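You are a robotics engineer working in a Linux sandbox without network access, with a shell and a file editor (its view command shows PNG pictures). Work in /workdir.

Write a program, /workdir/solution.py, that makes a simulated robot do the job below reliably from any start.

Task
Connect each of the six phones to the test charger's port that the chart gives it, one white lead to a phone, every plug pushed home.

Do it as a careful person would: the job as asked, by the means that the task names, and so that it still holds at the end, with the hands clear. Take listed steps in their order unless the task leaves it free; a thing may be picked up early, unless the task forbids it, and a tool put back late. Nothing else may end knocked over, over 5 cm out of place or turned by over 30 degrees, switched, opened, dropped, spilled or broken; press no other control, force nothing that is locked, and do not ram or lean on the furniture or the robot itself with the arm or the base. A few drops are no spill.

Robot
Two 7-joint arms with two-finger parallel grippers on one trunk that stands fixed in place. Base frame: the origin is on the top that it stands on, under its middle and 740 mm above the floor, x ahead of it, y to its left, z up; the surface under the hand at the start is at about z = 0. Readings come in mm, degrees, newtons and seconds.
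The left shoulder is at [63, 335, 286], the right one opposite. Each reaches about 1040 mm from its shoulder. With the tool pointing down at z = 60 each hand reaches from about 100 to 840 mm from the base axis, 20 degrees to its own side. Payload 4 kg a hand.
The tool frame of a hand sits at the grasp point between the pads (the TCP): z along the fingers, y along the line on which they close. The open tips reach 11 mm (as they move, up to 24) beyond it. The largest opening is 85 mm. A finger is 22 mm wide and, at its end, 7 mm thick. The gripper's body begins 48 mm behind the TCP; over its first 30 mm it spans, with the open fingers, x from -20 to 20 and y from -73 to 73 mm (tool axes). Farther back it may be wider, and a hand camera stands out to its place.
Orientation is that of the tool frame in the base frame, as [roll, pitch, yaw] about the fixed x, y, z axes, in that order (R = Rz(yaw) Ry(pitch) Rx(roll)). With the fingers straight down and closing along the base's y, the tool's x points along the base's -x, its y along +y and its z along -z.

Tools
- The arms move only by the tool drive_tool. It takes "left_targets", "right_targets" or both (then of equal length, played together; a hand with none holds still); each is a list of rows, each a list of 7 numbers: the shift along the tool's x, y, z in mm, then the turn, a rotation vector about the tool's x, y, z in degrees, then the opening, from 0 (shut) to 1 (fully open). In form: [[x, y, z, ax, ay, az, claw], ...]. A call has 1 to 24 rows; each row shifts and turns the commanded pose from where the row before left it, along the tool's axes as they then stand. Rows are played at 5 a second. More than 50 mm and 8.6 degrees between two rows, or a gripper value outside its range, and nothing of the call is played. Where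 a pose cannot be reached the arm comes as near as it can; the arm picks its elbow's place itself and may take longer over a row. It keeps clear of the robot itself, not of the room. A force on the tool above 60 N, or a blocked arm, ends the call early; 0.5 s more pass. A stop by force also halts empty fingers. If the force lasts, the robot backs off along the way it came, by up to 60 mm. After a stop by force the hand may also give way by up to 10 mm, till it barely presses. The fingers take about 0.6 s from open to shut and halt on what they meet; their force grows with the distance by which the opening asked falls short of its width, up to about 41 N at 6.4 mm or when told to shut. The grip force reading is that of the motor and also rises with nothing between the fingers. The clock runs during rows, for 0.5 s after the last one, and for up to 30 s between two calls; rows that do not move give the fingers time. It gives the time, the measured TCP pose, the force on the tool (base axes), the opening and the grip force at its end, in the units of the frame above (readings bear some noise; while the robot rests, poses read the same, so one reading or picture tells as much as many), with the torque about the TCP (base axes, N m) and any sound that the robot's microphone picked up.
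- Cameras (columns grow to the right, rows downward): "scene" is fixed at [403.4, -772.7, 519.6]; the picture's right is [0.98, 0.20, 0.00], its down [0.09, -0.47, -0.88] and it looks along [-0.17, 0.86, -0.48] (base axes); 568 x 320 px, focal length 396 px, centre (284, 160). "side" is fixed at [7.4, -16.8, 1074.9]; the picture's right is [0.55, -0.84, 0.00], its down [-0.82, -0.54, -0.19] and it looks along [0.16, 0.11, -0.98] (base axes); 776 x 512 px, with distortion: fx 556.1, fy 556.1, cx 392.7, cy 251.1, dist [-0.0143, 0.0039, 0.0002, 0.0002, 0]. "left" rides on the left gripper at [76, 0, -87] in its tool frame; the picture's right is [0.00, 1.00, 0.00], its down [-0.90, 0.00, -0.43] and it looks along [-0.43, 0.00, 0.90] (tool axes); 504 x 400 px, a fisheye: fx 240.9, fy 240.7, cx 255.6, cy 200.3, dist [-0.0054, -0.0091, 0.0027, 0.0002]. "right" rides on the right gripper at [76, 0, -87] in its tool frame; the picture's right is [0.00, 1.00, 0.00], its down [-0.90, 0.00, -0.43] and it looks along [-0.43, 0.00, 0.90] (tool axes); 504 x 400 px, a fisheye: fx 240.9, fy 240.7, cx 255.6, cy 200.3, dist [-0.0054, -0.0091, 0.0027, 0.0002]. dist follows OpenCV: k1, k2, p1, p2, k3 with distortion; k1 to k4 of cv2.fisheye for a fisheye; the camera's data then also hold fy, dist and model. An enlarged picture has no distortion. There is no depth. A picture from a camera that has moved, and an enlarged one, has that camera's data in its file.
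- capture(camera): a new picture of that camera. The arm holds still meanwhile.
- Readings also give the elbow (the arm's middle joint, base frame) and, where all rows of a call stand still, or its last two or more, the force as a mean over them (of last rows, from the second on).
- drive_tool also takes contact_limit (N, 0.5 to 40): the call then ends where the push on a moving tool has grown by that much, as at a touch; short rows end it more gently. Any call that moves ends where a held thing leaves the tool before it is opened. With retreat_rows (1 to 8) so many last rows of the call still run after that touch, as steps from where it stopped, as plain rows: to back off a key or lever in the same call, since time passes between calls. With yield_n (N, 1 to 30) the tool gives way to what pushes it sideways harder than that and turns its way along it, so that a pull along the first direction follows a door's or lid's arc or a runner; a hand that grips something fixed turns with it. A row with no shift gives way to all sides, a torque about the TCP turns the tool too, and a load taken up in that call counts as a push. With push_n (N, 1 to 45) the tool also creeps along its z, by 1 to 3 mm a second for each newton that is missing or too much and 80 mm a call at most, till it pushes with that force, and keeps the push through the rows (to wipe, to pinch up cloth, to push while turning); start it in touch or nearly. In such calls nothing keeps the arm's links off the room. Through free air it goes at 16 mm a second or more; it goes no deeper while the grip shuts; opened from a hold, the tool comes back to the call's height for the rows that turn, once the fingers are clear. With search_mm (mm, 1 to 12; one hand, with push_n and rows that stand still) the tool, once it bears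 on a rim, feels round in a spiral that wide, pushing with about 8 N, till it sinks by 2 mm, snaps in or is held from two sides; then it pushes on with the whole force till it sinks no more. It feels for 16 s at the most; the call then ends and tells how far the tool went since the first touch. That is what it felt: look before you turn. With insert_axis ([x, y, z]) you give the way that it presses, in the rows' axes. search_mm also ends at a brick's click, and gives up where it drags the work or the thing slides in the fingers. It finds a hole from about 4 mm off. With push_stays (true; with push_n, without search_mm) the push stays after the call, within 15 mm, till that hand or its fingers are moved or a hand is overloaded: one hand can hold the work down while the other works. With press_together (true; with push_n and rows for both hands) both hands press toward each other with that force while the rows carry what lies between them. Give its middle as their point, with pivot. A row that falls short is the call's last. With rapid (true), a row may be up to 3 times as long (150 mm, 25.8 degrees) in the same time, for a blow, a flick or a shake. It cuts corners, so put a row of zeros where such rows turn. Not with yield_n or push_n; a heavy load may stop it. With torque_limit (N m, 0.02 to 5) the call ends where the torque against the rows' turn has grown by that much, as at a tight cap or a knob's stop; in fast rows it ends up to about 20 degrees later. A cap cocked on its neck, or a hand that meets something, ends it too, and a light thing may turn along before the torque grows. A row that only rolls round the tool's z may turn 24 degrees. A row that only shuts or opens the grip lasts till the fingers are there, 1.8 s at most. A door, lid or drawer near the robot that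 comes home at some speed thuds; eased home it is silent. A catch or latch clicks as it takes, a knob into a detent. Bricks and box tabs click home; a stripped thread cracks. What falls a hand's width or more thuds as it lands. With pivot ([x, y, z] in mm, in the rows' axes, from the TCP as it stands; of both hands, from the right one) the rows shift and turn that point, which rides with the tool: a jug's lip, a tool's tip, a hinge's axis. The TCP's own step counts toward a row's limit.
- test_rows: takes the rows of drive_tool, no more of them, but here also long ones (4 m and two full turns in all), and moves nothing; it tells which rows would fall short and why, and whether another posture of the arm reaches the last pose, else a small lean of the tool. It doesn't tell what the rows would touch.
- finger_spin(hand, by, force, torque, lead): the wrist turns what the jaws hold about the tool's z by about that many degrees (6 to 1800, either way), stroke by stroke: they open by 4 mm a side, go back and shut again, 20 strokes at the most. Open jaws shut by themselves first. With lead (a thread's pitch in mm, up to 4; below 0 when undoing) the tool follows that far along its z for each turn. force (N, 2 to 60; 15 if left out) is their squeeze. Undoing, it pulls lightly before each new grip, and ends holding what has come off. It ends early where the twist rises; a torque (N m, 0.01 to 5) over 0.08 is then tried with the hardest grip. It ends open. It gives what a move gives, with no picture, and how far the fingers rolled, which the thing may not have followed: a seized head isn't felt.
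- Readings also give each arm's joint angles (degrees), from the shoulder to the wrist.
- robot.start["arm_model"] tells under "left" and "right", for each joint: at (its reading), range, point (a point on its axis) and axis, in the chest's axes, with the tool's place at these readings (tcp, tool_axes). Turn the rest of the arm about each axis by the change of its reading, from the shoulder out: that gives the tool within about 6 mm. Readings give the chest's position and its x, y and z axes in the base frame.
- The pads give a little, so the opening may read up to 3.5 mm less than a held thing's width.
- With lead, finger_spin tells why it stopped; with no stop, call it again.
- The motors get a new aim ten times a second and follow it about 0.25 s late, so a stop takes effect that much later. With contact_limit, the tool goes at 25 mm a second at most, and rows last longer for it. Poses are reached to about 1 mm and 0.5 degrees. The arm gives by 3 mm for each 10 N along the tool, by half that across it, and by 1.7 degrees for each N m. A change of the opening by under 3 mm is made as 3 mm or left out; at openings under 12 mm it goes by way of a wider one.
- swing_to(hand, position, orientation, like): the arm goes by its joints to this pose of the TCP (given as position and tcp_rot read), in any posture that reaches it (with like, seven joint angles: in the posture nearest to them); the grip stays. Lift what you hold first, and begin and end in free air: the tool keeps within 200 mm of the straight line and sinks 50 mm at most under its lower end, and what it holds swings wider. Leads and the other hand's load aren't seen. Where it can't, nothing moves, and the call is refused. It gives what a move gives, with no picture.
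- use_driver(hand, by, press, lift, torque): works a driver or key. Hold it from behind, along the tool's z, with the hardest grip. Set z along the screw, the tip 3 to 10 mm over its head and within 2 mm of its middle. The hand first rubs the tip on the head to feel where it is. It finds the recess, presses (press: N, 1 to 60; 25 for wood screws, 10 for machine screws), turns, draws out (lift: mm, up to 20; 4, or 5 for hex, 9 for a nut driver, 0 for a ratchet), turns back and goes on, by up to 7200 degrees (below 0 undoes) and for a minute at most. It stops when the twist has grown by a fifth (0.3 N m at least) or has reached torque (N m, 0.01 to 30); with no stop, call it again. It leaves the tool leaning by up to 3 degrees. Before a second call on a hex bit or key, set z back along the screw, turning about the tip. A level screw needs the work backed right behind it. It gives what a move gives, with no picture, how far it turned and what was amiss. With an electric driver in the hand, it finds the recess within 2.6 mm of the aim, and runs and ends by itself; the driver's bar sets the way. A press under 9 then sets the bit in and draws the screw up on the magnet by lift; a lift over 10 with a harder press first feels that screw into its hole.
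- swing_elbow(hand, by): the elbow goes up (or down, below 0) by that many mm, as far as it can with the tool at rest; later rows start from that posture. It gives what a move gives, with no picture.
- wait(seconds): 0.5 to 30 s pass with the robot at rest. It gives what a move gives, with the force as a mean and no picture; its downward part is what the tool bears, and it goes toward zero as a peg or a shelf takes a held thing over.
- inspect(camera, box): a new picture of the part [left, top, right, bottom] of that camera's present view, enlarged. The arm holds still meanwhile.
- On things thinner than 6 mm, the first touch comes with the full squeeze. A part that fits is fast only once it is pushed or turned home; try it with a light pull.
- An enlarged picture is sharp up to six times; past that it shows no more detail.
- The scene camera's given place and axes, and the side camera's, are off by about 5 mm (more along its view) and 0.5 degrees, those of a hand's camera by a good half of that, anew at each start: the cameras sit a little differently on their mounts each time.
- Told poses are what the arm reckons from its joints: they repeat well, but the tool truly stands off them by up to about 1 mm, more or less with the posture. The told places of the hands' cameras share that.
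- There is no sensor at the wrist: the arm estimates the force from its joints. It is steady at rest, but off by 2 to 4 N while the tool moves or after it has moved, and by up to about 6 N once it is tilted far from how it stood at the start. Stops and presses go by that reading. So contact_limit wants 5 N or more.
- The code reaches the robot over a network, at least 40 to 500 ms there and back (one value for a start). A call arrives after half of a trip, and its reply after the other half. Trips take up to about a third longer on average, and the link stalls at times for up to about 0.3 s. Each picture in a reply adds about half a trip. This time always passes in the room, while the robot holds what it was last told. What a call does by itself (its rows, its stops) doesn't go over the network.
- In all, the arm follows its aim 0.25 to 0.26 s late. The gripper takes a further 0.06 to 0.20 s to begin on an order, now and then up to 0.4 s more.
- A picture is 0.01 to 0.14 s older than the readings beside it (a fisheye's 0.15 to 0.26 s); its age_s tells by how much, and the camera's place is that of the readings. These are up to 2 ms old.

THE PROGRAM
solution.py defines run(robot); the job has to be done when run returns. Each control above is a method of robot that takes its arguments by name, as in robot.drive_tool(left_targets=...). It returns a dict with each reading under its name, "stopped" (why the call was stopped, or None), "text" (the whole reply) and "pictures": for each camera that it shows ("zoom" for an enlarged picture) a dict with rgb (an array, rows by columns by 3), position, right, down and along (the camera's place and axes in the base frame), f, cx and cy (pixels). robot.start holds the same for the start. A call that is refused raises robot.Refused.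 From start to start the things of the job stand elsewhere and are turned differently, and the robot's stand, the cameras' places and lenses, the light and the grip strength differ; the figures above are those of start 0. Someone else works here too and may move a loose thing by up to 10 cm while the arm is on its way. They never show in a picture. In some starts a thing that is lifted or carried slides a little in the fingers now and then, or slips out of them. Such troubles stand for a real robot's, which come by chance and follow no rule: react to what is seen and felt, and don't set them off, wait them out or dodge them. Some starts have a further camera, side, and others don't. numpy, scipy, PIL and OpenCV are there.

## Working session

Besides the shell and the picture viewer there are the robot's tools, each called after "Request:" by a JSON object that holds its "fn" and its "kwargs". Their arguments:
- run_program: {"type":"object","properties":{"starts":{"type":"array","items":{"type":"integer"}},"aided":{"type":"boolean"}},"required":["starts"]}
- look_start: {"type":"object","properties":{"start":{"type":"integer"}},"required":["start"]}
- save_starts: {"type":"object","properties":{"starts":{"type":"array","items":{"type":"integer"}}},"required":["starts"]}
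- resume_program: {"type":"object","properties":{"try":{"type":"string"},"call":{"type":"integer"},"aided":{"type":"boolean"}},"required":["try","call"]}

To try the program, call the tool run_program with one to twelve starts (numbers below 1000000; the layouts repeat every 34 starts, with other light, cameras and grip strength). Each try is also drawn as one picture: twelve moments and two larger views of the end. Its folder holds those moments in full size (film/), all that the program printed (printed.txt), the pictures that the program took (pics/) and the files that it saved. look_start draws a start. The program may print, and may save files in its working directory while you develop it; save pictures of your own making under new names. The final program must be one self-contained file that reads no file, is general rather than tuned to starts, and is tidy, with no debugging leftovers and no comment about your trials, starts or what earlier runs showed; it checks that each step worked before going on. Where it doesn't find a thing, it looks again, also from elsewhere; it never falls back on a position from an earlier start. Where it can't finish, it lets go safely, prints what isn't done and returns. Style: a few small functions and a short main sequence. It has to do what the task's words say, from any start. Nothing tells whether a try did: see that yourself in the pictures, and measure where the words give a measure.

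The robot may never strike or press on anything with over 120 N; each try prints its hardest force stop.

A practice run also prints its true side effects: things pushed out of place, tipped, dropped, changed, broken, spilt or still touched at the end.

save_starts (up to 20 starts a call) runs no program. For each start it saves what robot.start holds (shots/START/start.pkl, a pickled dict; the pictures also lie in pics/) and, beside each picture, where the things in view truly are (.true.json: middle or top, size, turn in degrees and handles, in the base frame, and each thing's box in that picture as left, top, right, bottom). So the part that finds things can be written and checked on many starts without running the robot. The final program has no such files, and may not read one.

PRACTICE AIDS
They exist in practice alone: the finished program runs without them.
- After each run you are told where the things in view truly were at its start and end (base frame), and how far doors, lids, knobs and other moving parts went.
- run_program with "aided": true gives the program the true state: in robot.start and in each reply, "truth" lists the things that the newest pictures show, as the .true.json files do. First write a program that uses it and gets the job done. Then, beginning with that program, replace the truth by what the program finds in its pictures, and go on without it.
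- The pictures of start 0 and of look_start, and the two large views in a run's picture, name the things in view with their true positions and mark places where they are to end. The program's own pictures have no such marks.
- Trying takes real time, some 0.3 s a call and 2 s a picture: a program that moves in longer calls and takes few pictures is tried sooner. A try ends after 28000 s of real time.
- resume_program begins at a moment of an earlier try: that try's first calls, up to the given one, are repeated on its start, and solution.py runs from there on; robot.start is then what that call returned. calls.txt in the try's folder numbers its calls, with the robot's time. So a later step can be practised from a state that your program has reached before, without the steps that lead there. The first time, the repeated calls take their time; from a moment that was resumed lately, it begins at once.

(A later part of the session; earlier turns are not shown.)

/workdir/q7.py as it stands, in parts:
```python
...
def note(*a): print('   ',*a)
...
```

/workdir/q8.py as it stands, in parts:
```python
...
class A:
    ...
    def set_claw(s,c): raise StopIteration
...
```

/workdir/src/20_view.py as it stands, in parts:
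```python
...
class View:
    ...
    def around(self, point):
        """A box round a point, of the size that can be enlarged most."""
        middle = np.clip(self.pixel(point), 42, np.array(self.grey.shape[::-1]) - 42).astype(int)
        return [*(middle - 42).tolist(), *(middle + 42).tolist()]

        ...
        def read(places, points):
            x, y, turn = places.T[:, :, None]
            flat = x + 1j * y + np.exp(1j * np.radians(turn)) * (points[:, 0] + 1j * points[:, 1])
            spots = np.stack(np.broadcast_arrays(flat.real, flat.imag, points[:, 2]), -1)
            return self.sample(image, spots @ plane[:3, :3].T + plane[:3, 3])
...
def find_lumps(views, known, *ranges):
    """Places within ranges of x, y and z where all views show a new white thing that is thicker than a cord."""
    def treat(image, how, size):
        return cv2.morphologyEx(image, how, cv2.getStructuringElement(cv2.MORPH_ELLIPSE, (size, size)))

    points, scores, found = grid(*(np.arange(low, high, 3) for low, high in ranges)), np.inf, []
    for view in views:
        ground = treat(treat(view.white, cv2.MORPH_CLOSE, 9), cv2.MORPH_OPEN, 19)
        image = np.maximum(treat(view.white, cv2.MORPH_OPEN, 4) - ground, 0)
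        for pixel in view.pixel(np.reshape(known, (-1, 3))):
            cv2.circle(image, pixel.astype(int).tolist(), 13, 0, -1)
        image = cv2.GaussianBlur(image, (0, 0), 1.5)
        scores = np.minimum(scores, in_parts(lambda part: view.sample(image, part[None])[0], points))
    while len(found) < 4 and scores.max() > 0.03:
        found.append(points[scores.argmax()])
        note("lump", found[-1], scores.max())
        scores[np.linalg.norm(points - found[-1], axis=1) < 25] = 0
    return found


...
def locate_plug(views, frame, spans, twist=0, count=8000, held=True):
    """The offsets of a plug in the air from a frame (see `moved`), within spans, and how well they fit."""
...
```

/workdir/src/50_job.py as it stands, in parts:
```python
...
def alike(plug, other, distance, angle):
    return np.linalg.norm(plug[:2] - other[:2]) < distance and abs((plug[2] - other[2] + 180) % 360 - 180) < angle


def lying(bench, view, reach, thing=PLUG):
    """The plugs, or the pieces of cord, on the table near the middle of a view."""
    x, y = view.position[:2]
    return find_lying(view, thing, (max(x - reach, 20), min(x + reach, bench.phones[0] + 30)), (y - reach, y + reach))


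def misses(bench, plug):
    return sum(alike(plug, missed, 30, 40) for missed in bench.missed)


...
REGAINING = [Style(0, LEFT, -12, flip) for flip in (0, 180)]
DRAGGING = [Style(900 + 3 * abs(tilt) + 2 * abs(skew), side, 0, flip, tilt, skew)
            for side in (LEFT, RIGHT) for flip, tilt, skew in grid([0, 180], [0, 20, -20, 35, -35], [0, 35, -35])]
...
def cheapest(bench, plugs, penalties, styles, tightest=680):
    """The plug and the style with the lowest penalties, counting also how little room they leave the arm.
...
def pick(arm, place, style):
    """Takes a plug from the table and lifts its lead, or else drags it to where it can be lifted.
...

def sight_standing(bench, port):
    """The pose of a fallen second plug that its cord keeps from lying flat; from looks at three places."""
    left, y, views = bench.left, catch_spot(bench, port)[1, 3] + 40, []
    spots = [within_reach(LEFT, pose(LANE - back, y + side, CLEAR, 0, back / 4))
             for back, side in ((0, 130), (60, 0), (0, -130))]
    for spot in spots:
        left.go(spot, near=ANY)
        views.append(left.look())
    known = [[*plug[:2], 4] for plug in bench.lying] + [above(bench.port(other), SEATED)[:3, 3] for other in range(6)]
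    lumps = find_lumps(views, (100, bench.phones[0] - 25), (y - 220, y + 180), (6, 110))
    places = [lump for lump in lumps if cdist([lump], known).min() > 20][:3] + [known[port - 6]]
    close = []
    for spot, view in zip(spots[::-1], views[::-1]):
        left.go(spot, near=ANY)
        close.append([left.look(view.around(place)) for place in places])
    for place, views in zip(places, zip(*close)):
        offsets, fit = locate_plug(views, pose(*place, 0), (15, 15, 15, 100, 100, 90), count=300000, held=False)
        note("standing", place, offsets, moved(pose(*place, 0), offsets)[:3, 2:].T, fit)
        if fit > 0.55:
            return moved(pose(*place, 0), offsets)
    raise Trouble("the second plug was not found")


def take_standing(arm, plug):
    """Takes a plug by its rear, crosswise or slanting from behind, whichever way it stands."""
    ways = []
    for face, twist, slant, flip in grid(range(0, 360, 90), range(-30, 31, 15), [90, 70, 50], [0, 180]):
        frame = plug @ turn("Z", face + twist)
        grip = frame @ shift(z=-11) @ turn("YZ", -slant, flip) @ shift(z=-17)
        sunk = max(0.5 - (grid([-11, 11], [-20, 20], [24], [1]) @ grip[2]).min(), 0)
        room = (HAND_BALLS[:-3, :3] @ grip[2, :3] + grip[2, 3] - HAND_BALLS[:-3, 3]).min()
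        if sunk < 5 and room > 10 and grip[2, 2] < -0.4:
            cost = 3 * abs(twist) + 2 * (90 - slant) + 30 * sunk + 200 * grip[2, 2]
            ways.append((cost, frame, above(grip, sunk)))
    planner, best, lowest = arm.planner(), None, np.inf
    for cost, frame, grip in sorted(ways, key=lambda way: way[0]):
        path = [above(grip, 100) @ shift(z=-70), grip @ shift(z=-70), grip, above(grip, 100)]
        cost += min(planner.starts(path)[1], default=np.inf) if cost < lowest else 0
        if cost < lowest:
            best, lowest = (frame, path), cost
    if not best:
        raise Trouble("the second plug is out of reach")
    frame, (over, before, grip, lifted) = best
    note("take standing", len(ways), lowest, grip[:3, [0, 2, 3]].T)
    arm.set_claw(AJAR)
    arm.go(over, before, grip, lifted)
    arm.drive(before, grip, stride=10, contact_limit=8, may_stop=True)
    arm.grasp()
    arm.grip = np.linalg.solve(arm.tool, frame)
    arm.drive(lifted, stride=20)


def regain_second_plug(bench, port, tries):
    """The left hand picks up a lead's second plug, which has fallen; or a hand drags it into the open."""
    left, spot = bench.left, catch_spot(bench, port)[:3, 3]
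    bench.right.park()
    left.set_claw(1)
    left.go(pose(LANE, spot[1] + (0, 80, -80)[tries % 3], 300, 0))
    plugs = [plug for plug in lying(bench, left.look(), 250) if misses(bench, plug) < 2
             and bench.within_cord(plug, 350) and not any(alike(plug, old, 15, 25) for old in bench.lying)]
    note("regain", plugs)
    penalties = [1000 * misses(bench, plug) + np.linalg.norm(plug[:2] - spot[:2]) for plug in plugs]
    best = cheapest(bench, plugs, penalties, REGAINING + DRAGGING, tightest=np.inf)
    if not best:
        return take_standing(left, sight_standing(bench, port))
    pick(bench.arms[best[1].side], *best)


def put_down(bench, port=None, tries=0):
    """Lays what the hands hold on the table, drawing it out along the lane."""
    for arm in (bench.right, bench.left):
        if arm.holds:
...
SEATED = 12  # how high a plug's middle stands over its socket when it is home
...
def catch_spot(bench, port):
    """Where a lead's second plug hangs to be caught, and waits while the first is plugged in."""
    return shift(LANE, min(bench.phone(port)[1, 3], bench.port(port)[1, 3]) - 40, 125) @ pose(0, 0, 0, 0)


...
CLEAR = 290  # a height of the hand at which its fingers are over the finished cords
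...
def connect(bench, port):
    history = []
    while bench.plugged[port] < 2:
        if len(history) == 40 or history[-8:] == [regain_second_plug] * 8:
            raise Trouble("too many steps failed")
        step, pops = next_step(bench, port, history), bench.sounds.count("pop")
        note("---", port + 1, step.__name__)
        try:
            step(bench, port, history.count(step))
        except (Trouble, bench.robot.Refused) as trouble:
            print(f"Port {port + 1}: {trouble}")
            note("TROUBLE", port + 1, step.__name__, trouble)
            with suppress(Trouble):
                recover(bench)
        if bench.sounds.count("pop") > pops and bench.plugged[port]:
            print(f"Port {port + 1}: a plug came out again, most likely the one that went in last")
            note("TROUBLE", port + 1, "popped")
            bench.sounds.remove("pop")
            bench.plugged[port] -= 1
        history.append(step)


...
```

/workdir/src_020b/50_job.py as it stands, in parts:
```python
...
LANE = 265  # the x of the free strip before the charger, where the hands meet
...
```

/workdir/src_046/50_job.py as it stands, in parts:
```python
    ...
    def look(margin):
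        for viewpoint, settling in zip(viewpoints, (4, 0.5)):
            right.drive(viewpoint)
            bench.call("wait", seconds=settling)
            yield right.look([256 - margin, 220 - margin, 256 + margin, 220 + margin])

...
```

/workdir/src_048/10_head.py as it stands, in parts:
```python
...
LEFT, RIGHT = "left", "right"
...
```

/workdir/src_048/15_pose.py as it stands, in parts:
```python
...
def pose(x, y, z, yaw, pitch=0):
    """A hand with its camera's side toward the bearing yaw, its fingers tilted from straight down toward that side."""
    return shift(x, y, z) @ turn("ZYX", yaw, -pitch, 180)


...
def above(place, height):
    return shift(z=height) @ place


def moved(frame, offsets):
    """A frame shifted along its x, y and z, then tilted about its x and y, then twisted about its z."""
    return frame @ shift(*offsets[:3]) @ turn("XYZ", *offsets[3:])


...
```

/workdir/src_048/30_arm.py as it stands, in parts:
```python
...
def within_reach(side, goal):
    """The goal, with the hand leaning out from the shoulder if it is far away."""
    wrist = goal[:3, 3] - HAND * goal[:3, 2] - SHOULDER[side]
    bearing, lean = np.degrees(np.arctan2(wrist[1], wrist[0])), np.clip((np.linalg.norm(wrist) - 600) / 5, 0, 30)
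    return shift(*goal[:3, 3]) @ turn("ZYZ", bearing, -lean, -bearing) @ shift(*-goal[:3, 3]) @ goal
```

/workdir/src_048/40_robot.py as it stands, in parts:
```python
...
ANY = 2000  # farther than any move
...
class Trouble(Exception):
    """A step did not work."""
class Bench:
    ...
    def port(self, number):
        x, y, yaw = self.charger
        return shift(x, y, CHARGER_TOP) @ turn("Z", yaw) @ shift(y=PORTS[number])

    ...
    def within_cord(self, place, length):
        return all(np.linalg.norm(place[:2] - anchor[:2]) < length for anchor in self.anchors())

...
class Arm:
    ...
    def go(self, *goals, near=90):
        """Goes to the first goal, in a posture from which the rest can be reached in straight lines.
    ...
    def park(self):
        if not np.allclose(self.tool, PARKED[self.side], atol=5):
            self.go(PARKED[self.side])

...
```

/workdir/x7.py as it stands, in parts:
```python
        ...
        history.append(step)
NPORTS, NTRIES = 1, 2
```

```bash
cd /workdir && sed -n 195,290p src/20_view.py; cat src/40_robot.py
```

```text
        note("lump", found[-1], scores.max())
        scores[np.linalg.norm(points - found[-1], axis=1) < 25] = 0
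    return found


def find_socket(view, socket, span):
    """The pose of the socket near a guess, and how well it fits: a dark slot in a lighter rim."""
    read = view.reader(cv2.GaussianBlur(view.grey, (0, 0), 1), socket)
    length, ends = np.linspace(-3.6, 3.6, 5), [-0.7, 0.7]

    def score(places):
        level = lambda across, along: read(places, grid(across, along, [0])).mean(1)
        sides = [level([sign * 2.05], length) - level([sign * 1.2], length) for sign in (-1, 1)]
        sides += [level(ends, [sign * 5.0]) - level(ends, [sign * 4.1]) for sign in (-1, 1)]
        return np.mean(sides, 0) + np.min(sides, 0)

    (x, y, _), fit = best_fit(score, [0, 0, 0], [span, span, 0], [4 * span, 4 * span, 0])
    return socket @ shift(x, y), fit


def plug_edges(eyes):
    """For eyes in a plug's frame: points on its edges, the way out across each, and how many of their faces show."""
    across = unit(np.cross(eyes, [0, 0, 1]))[:, None] * [[1], [-1]]
    lines = [np.sign(across) * [2.2, 4.7, 0] + 1.8 * across + [0, 0, z] for z in range(-11, 12, 3)]
    lines += [radius * across + [0, 0, z] for z, radius in ((-16, 2.6), (-18.5, 2.3), (-22, 1.75))]
    points, outs, faces = [*lines], [across] * len(lines), [np.ones((len(eyes), 2 * len(lines)))]
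    rim = np.vstack([grid([-4, 4], [-4, -1.5, 1.5, 4], [0]), grid([-1.5, 1.5], [-6.5, 6.5], [0]),
                     grid([-3.5, 3.5], [-6, 6], [0])])
    sides = unit(np.sign(rim) * (abs(rim) > [3, 5, 0]))
    for end in np.array([[0, 0, -1], [0, 0, 1]]):
        rays = eyes[:, None] - rim - 12 * end
        out = unit(np.cross(rays, np.cross(sides, end)))
        points.append(eyes[:, None] - rays)
        outs.append(out * np.sign((out * (sides + end)).sum(2, keepdims=True)))
        faces.append(1 * (rays @ end > 0) + ((rays * sides).sum(2) > 0))
    return np.hstack(points), np.hstack(outs), np.hstack(faces)


def plug_fit(view, places, axes, step):
    """How well a picture shows a plug's edges, give or take a step, for many poses of it."""
    points, outs, faces = plug_edges(((view.position - places)[:, None] @ axes)[:, 0])
    inner, outer = (view.sample(view.soft, places[:, None] + (points + side * outs) @ axes.swapaxes(1, 2))
                    for side in (-step, step))
    whiter = np.tanh((inner - outer) @ [11, 1, -9]) * (faces == 1)
    strength = np.tanh(5 * np.linalg.norm(inner - outer, axis=2)) * (faces > 0)
    return (whiter.sum(1) / (faces == 1).sum(1) + strength.sum(1) / (faces > 0).sum(1)) / 2


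def locate_plug(views, frame, spans, twist=0, count=8000, held=True):
    """The offsets of a plug in the air from a frame (see `moved`), within spans, and how well they fit."""
    def score(offsets):
        places = offsets[:, :3] @ frame[:3, :3].T + frame[:3, 3]
        axes = frame[:3, :3] @ Rotation.from_euler("XYZ", offsets[:, 3:], degrees=True).as_matrix()
        slip = abs(offsets) @ [0, 0, 0.02, 0, 0.004, 0]  # a held plug has most likely stayed as it was taken
        return np.mean([plug_fit(view, places, axes, step) for view in views], 0) - held * slip

    random, middle = np.random.default_rng(0), np.array([0, 0, 0, 0, 0, twist])
    guesses = random.uniform(middle - spans, middle + spans, (count, 6))
    for step, kept in zip(np.geomspace(2.5, 0.35, 12), np.geomspace(200, 10, 12).astype(int)):
        fits = in_parts(score, guesses)
        best = np.argsort(-fits)[:kept]
        first, second, third = guesses[random.choice(best, (3, 1000))]
        stray = random.normal(size=(1000, 6)) * step * [0.4, 0.4, 0.4, 1.5, 1.5, 3]
        stray += (second - third) * random.uniform(0, 0.7, (1000, 1)) ** 2
        guesses = np.vstack([guesses[best], np.clip(first + stray, middle - spans, middle + spans)])
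    return guesses[0], fits.max()


def run_up(view, plug, ahead):
    """The way from a grip on a lying plug to where the table ahead of it is bare enough for the fingers to land."""
    runs, read = np.arange(0, 54 - ahead, 12), view.reader(view.white, shift(z=4))
    soles = [grid(np.arange(-12, 13, 2) + ahead + run, [-18, -15, -12, 12, 15, 18], [0]) for run in runs]
    seen = np.array([read(plug[None, :3], sole)[0] for sole in soles])
    clutter = np.percentile(abs(seen - np.median(seen)), 92, axis=1)
    return turn("Z", plug[2])[:3, 0] * runs[np.argmin(clutter + runs / 150)]


def find_held(view, tool, guess):
    """The pose in the tool of a plug that is held from behind, as deep as a guess; by the edges of its body and tip."""
    read, depth = view.reader(view.soft, tool @ turn("X", 90)), guess[2, 3]

    def score(guesses):
        places = np.c_[guesses[:, 0], np.full(len(guesses), depth), guesses[:, 1]]

        def edge(out, along, across):
            inner, outer = (read(places, grid([out + side], [along], [-across, across])) for side in (-0.3, 0.3))
            return contrast(inner, outer, 0.3)

        flaws = np.sort([edge(4, along, 3) for along in np.arange(-9, 10)], 0)[-2:].sum(0)
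        tip = edge(1.2, 18.2, 3) - edge(1.2, 18.2, 5.2)
        body = edge(4, 11.7, 3) + edge(4, 11.3, 5.2) + 2 * edge(4, -11.7, 3)
        return tip + body - flaws - ((guesses[:, 0] - guess[0, 3]) / 20) ** 2 - (guesses[:, 1] / 40) ** 2

    (x, lean), _ = best_fit(score, [0, 0], [9, 20], [45, 20])
    note("held", depth, x, -lean, _)
    return shift(x, 0, depth) @ turn("Y", -lean)


# ---------------------------------------------------------------- the robot

PARKED = {LEFT: pose(520, 335, 520, 0, 45), RIGHT: pose(420, -335, 420, 0, 20)}
LANE = 265  # the x of the free strip before the charger, where the hands meet
WIDE, THICK, TIP = 13, 8, 7  # a plug's body, and the length of its tip
ANY = 2000  # farther than any move
AJAR = 0.4  # an opening that leaves some room on either side of a plug


class Trouble(Exception):
    """A step did not work."""


class Bench:
    """The robot, its newest readings, and what it has found and done on the bench."""

    def __init__(self, robot):
        self.robot, self.readings = robot, robot.start
        self.left, self.right = Arm(self, LEFT), Arm(self, RIGHT)
        self.arms = {LEFT: self.left, RIGHT: self.right}
        self.phones = np.array([400, max(self.left.tool[1, 3] - 380, 0), 0])  # as near as the walls can be
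        self.charger = self.pairs = None
        self.plugged = [0] * 6  # for each port, how many plugs of its lead are home
        self.lying = []  # the plugs that were last seen on the table
        self.missed = []  # those that the fingers have failed to get
        self.sounds = []  # a plug goes home with a snap, and comes out with a pop

    def call(self, control, may_stop=False, **arguments):
        reply = getattr(self.robot, control)(**arguments)
        self.sounds += re.findall(r"\b(snap|pop)\b", reply["text"].partition("heard:")[2])
        if "left_position" in reply:
            self.readings = reply
        if reply["stopped"] and not may_stop:
            raise Trouble(reply["stopped"])
        return reply

    def port(self, number):
        x, y, yaw = self.charger
        return shift(x, y, CHARGER_TOP) @ turn("Z", yaw) @ shift(y=PORTS[number])

    def phone(self, port):
        x, y, yaw = self.phones
        return shift(x, y, PHONE_TOP) @ turn("Z", yaw) @ shift(y=PHONES[self.pairs[port]])

    def anchors(self):
        """The place of the phone whose lead has a loose end, if there is one."""
        return [self.phone(port)[:3, 3] for port in range(6) if self.plugged[port] == 1]

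    def within_cord(self, place, length):
        return all(np.linalg.norm(place[:2] - anchor[:2]) < length for anchor in self.anchors())

    def boxes(self):
        ports = [] if self.charger is None else [self.port(number)[:3, 3] for number in range(6)]
        arches = [arch(ports[port], self.phone(port)[:3, 3]) for port in range(6) if self.plugged[port] == 2]
        plugs = [self.phone(port)[:3, 3] + [[-5, -8, 0], [5, 8, 45]] for port in range(6) if self.plugged[port] == 2]
        return np.array([*furniture(self.phones, ports), *plugs]), np.reshape(arches, (-1, 2, 3))


class Arm:
    """An arm with its hand and camera."""

    def __init__(self, bench, side):
        self.bench, self.side, self.claw = bench, side, 1.0
        self.grip = np.eye(4)  # the pose in the tool of the plug that it holds
        picture, camera = bench.readings["pictures"][side], np.eye(4)
        camera[:3] = np.column_stack([picture[key] for key in ("right", "down", "along", "position")])
        self.mount = np.linalg.solve(self.tool, camera)

    def read(self, name):
        return np.array(self.bench.readings[f"{self.side}_{name}"])

    @property
    def other(self):
        return self.bench.left if self.side == RIGHT else self.bench.right

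    @property
    def tool(self):
        return shift(*self.read("position")) @ turn("xyz", *self.read("tcp_rot"))

    @property
    def holds(self):
        return self.claw == 0 and THICK - 1.5 < self.read("opening") < WIDE + 4

    @property
    def across(self):
        """Across which of a plug's sizes the fingers are shut, if they lie flat on its body."""
        opening = self.read("opening")
        return WIDE if -1.1 < opening - WIDE < 0.7 else THICK if -1.1 < opening - THICK < 0.1 else None

    @property
    def twist(self):
        """How far a held plug is likely to be twisted from lying with its width between the fingers."""
        return 90 * (self.read("opening") < THICK + 2.5)

    def drive(self, *goals, stride=40, **options):
        """Goes through the goals in straight lines; returns whether it was stopped on the way."""
        path = steps(self.tool, goals, stride)
        moves = [np.linalg.solve(start, end) for start, end in zip([self.tool] + path, path)]
        rows = [[*move[:3, 3].tolist(), *Rotation.from_matrix(move[:3, :3]).as_rotvec(degrees=True).tolist(), self.claw]
                for move in moves]
        parts = [{f"{self.side}_targets": rows[first:first + 24]} for first in range(0, len(rows), 24)]
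        return any(self.bench.call("drive_tool", **part, **options)["stopped"] for part in parts)

    def set_claw(self, claw):
        if claw != self.claw:
            self.claw = claw
            self.drive(self.tool, self.tool)

    def planner(self, alone=False):
        """A planner for the arm; a lead that hangs from its hand is kept away from the phones."""
        others = obstacle(self.other.side, self.other.read("joint angles"))[:6 if alone else None]
        anchors = self.bench.anchors() + [self.other.tool[:3, 3]] * int(self.other.holds) if self.holds else []
        return Planner(self.side, self.read("joint angles"), *self.bench.boxes(), others, np.reshape(anchors, (-1, 3)),
                       LANE + 35 if self.holds else np.inf)

    def can_drive(self, *goals):
        return len(self.planner().starts([self.tool, *goals], self.read("joint angles")[None])[0]) > 0

    def swing(self, joints, goal=None):
        """Swings to a posture; in two halves, if the robot finds no way for the whole."""
        _, _, (place,), (axes,) = chain(self.side, joints[None])
        if goal is not None:
            place, axes = goal[:3, 3], goal[:3, :3]
        try:
            self.bench.call("swing_to", hand=self.side, position=place.tolist(), like=joints.tolist(),
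                            orientation=Rotation.from_matrix(axes).as_euler("xyz", degrees=True).tolist())
        except self.bench.robot.Refused:
            if abs(joints - self.read("joint angles")).max() < 25:
                raise
            self.swing((joints + self.read("joint angles")) / 2)
            self.swing(joints, goal)

    def go(self, *goals, near=90):
        """Goes to the first goal, in a posture from which the rest can be reached in straight lines.

        A goal that is near is itself reached in a straight line, if that can be done.
        """
        if len(steps(self.tool, goals[:1], 15)) <= near / 15 and self.can_drive(*goals):
            return self.drive(goals[0])
        for attempt in range(4):
            route = self.planner().route(goals, attempt)
            with suppress(self.bench.robot.Refused):
                for joints in route:
                    self.swing(joints, goals[0] if joints is route[-1] else None)
                if route:
                    return
        raise Trouble(f"the {self.side} arm has no way to {goals[0][:3, 3].round()}")

    def park(self):
        if not np.allclose(self.tool, PARKED[self.side], atol=5):
            self.go(PARKED[self.side])

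    def grasp(self):
        """Shuts the fingers on a plug; if they get none, opens them and backs off."""
        self.set_claw(0)
        note("closed", self.side, self.read("opening"))
        if not self.holds:
            self.let_go(60)
            raise Trouble(f"the {self.side} hand did not get the plug")

    def let_go(self, back):
        self.set_claw(AJAR)
        self.drive(self.tool @ shift(z=-back))

    def look(self, box=None):
        """A view from the hand's camera, or an enlarged part of it."""
        if box:
            picture = self.bench.call("inspect", camera=self.side, box=box)["pictures"]["zoom"]
        else:
            picture = self.bench.call("capture", camera=self.side)["pictures"][self.side]
        return View(picture, self.tool @ self.mount)
```

```bash
cd /workdir; cat dev_tail.py; cat hb.py; sed -n 300,325p src/50_job.py; nproc
```

```text
# ---- dev only
import traceback, pickle, time, os
np.set_printoptions(precision=1, suppress=True, linewidth=200)
LOG = open('log.txt', 'w', buffering=1); CLOCK = [0, 0]; T0 = time.time(); REC = []
def fmt(a):
    if isinstance(a, (float, np.floating)): return f'{a:.2f}'
    if isinstance(a, np.ndarray): return '[' + ' '.join(f'{v:.1f}' if abs(v) > 1.5 else f'{v:.2f}' for v in a.ravel()) + ']'
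    if isinstance(a, (list, tuple)): return '(' + ' '.join(map(fmt, a)) + ')'
    return str(a)
def note(*a): LOG.write(f'{CLOCK[1]:3d} {CLOCK[0]:5.0f} ' + ' '.join(map(fmt, a)) + '\n')
def print(*a): pass
def snap(arm):
    if SNAPS: arm.look([206, 180, 306, 280])
def overview(bench):
    if SNAPS and 'side' in bench.robot.start['pictures']: bench.robot.capture(camera='side')
class Proxy:
    def __init__(s, r): s.r = r; s.start = r.start; s.Refused = r.Refused
    def __getattr__(s, name):
        def f(**k):
            CLOCK[1] += 1
            try: r = getattr(s.r, name)(**k)
            except s.Refused as e:
                note('  REFUSED', name, str(e)[:60], *([np.array(REC[-1][k['hand']+'_joint angles']) if REC and 'left_position' in REC[-1] else '', np.array(k['like']), np.array(k['position'])] if 'like' in k else [])); CLOCK[1] -= 1; raise
            CLOCK[0] = r.get('clock', CLOCK[0])
            REC.append(dict(n=CLOCK[1], name=name, args=k, real=time.time() - T0, **{a: b for a, b in r.items() if a not in ('pictures', 'arm_model')}))
            heard = [l for l in r['text'].split('\n') if 'heard' in l]
            if r['stopped'] and not ('contact_limit' in k or 'push_n' in k) or heard: note('  !', name, r['stopped'] if 'push_n' not in k else '', *heard)
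            if name == 'swing_to':
                d = abs(np.array(r[k['hand'] + '_joint angles']) - k['like']).max()
                if d > 30: note('  swing off like', d, np.array(k['like']), np.array(r[k['hand'] + '_joint angles']))
            if CLOCK[1] % 10 == 0: pickle.dump(REC, open('rec.pkl', 'wb'))
            return r
        return f
def save_state(bench, tag):
    pickle.dump(dict(phones=bench.phones, charger=bench.charger, pairs=bench.pairs, mounts=(bench.left.mount, bench.right.mount)), open('state.pkl', 'wb'))
def resumed(robot, path, claws=(0, 0)):
    st = pickle.load(open(path, 'rb'))
    robot.start = dict(robot.start, pictures=pickle.load(open('/workdir/shots/0/start.pkl', 'rb'))['pictures'])
    b = Bench(robot); b.phones, b.charger, b.pairs = st['phones'], st['charger'], st['pairs']
    b.left.mount, b.right.mount = st['mounts']; b.left.claw, b.right.claw = claws
    return b
_run = run
def run(robot):
    p = Proxy(robot)
    try: (DEV or _run)(p)
    except Exception: note(traceback.format_exc(limit=-4))
    note('END real', time.time() - T0); pickle.dump(REC, open('rec.pkl', 'wb'))
exec(open('/workdir/d4.py').read().split("\nif __name__")[0])
def note(*a): pass
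def benchat(run,n):
    R=rec(run);st=pickle.load(open(f'runs/{run}/state.pkl','rb'))
    last=[r for r in R if r['n']<=n and 'left_position' in r][-1]
    class Rb: start=dict(last,pictures=pickle.load(open('shots/0/start.pkl','rb'))['pictures'])
    b=Bench(Rb);b.phones,b.charger,b.pairs=st['phones'],st['charger'],st['pairs']
    for m,l in logn(run,'plug_charger'):
        if m<n and '--- ' in l: b.plugged[int(l.split()[3])-1]=2
    return b
def nums(s): return np.array(re.findall(r'-?\d+\.?\d*',s),float)
    best = cheapest(bench, plugs, penalties, REGAINING + DRAGGING, tightest=np.inf)
    if not best:
        return take_standing(left, sight_standing(bench, port))
    pick(bench.arms[best[1].side], *best)


def put_down(bench, port=None, tries=0):
    """Lays what the hands hold on the table, drawing it out along the lane."""
    for arm in (bench.right, bench.left):
        if arm.holds:
            if not arm.other.holds:
                arm.other.park()
            x, y, z = arm.tool[:3, 3]
            over = shift(LANE - 30 - x) @ arm.tool
            downs = [shift(0, slant * (z - height) * np.sign(100 - y), height - z) @ over
                     for height, slant in grid([50, 100, 150], [0.7, 0.3])]
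            ways = ([over, down] for down in downs if arm.can_drive(over, down, down @ shift(z=-70)))
            arm.drive(*next(ways, []), stride=25)
            arm.let_go(70)


# ---------------------------------------------------------------- from hand to hand

ACROSS = shift(14, 0, 17) @ turn("YZ", -90, 180)  # a plug in the right hand, which holds it across its front
BEHIND = 23  # how far behind a plug's middle the left hand takes it
SEATED = 12  # how high a plug's middle stands over its socket when it is home
2
```

```bash
cd /workdir && cat ed.py && cat > /tmp/e.py <<'EOF'
exec(open('/workdir/ed.py').read())
import re
p='/workdir/src/50_job.py'
s=open(p).read()
a=s.index('def sight_standing'); b=s.index('def take_standing')
s=s[:a]+'''def sight_standing(bench, port, aside):
    """The pose of a fallen second plug, which its cord may keep from lying flat; from looks at three places."""
    left, y, views, close = bench.left, catch_spot(bench, port)[1, 3] + 40, [], []
    spots = [within_reach(LEFT, pose(LANE - back, y + side + aside, CLEAR, 0, back / 4))
             for back, side in ((0, 130), (60, 0), (0, -130))]
    for spot in spots:
        left.go(spot, near=ANY)
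        views.append(left.look())
    ports = [above(bench.port(other), SEATED)[:3, 3] for other in range(6)]
    known = [[*plug[:2], 4] for plug in bench.lying] + [ports[other] for other in range(6) if bench.plugged[other] == 2]
    places = find_lumps(views, known, (100, bench.phones[0] - 25), (y - 220, y + 200), (4, 70)) + [ports[port]]
    for spot, view in zip(spots[::-1], views[::-1]):
        left.go(spot, near=ANY)
        close.append([left.look(view.around(place)) for place in places])
    best, highest = None, 0.66
    for place, views in zip(places, zip(*close)):
        offsets, fit = locate_plug(views, pose(*place, 0), (15, 15, 15, 100, 100, 90), count=300000, held=False)
        plug = moved(pose(*place, 0), offsets)
        note("standing", place, offsets, plug[:3, 2:].T, fit)
        if fit > highest and all(np.linalg.norm(plug[:3, 3] - other) > 13 for other in known):
            best, highest = plug, fit
    if best is None:
        raise Trouble("the second plug was not seen")
    return best


'''+s[b:]
s=s.replace('[90, 70, 50], [0, 180]','[105, 90, 70, 50], [0, 180]').replace('2 * (90 - slant)','2 * abs(90 - slant)')
a=s.index('def regain_second_plug'); b=s.index('def put_down')
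s=s[:a]+'''def regain_second_plug(bench, port, tries):
    """The left hand picks up a lead's second plug, which has fallen; or a hand drags it into the open."""
    left, spot, aside = bench.left, catch_spot(bench, port)[:3, 3], (0, 70, -70)[tries // 2 % 3]
    bench.right.park()
    left.set_claw(1)
    if tries % 2 == 0:
        return take_standing(left, sight_standing(bench, port, aside))
    left.go(pose(LANE, spot[1] + aside, 300, 0))
    plugs = [plug for plug in lying(bench, left.look(), 250)
             if bench.within_cord(plug, 350) and not any(alike(plug, old, 15, 25) for old in bench.lying)]
    note("regain", plugs)
    penalties = [1000 * misses(bench, plug) + np.linalg.norm(plug[:2] - spot[:2]) for plug in plugs]
    best = cheapest(bench, plugs, penalties, REGAINING + DRAGGING, tightest=np.inf)
    if not best:
        raise Trouble("the second plug was not found within reach")
    pick(bench.arms[best[1].side], *best)


'''+s[b:]
s=s.replace('history[-8:] == [regain_second_plug] * 8','history[-12:] == [regain_second_plug] * 12')
open(p,'w').write(s)
p='/workdir/src/20_view.py'
s=open(p).read()
s=s.replace('while len(found) < 4 and scores.max() > 0.03','while len(found) < 3 and scores.max() > 0.03')
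open(p,'w').write(s)
EOF
python3 /tmp/e.py && sed -i 's/NPORTS, NTRIES = 1, 2/NPORTS, NTRIES = 1, 3/' x7.py && python3 build.py dev nosnap x7.py && python3 -c "import solution"
```

```text
def sub(p,*pairs):
    s=open(p).read()
    for old,new in zip(pairs[::2],pairs[1::2]):
        assert s.count(old)==1,(p,s.count(old),old)
        s=s.replace(old,new)
    open(p,'w').write(s)
def func(p,name,new):
    """replace a top-level def (to the next blank-blank line)"""
    s=open(p).read();a=s.index('\ndef '+name+'(')+1;b=s.find('\n\n\n',a);b=len(s)-1 if b<0 else b
    open(p,'w').write(s[:a]+new.strip('\n')+s[b:])
1539 lines
```

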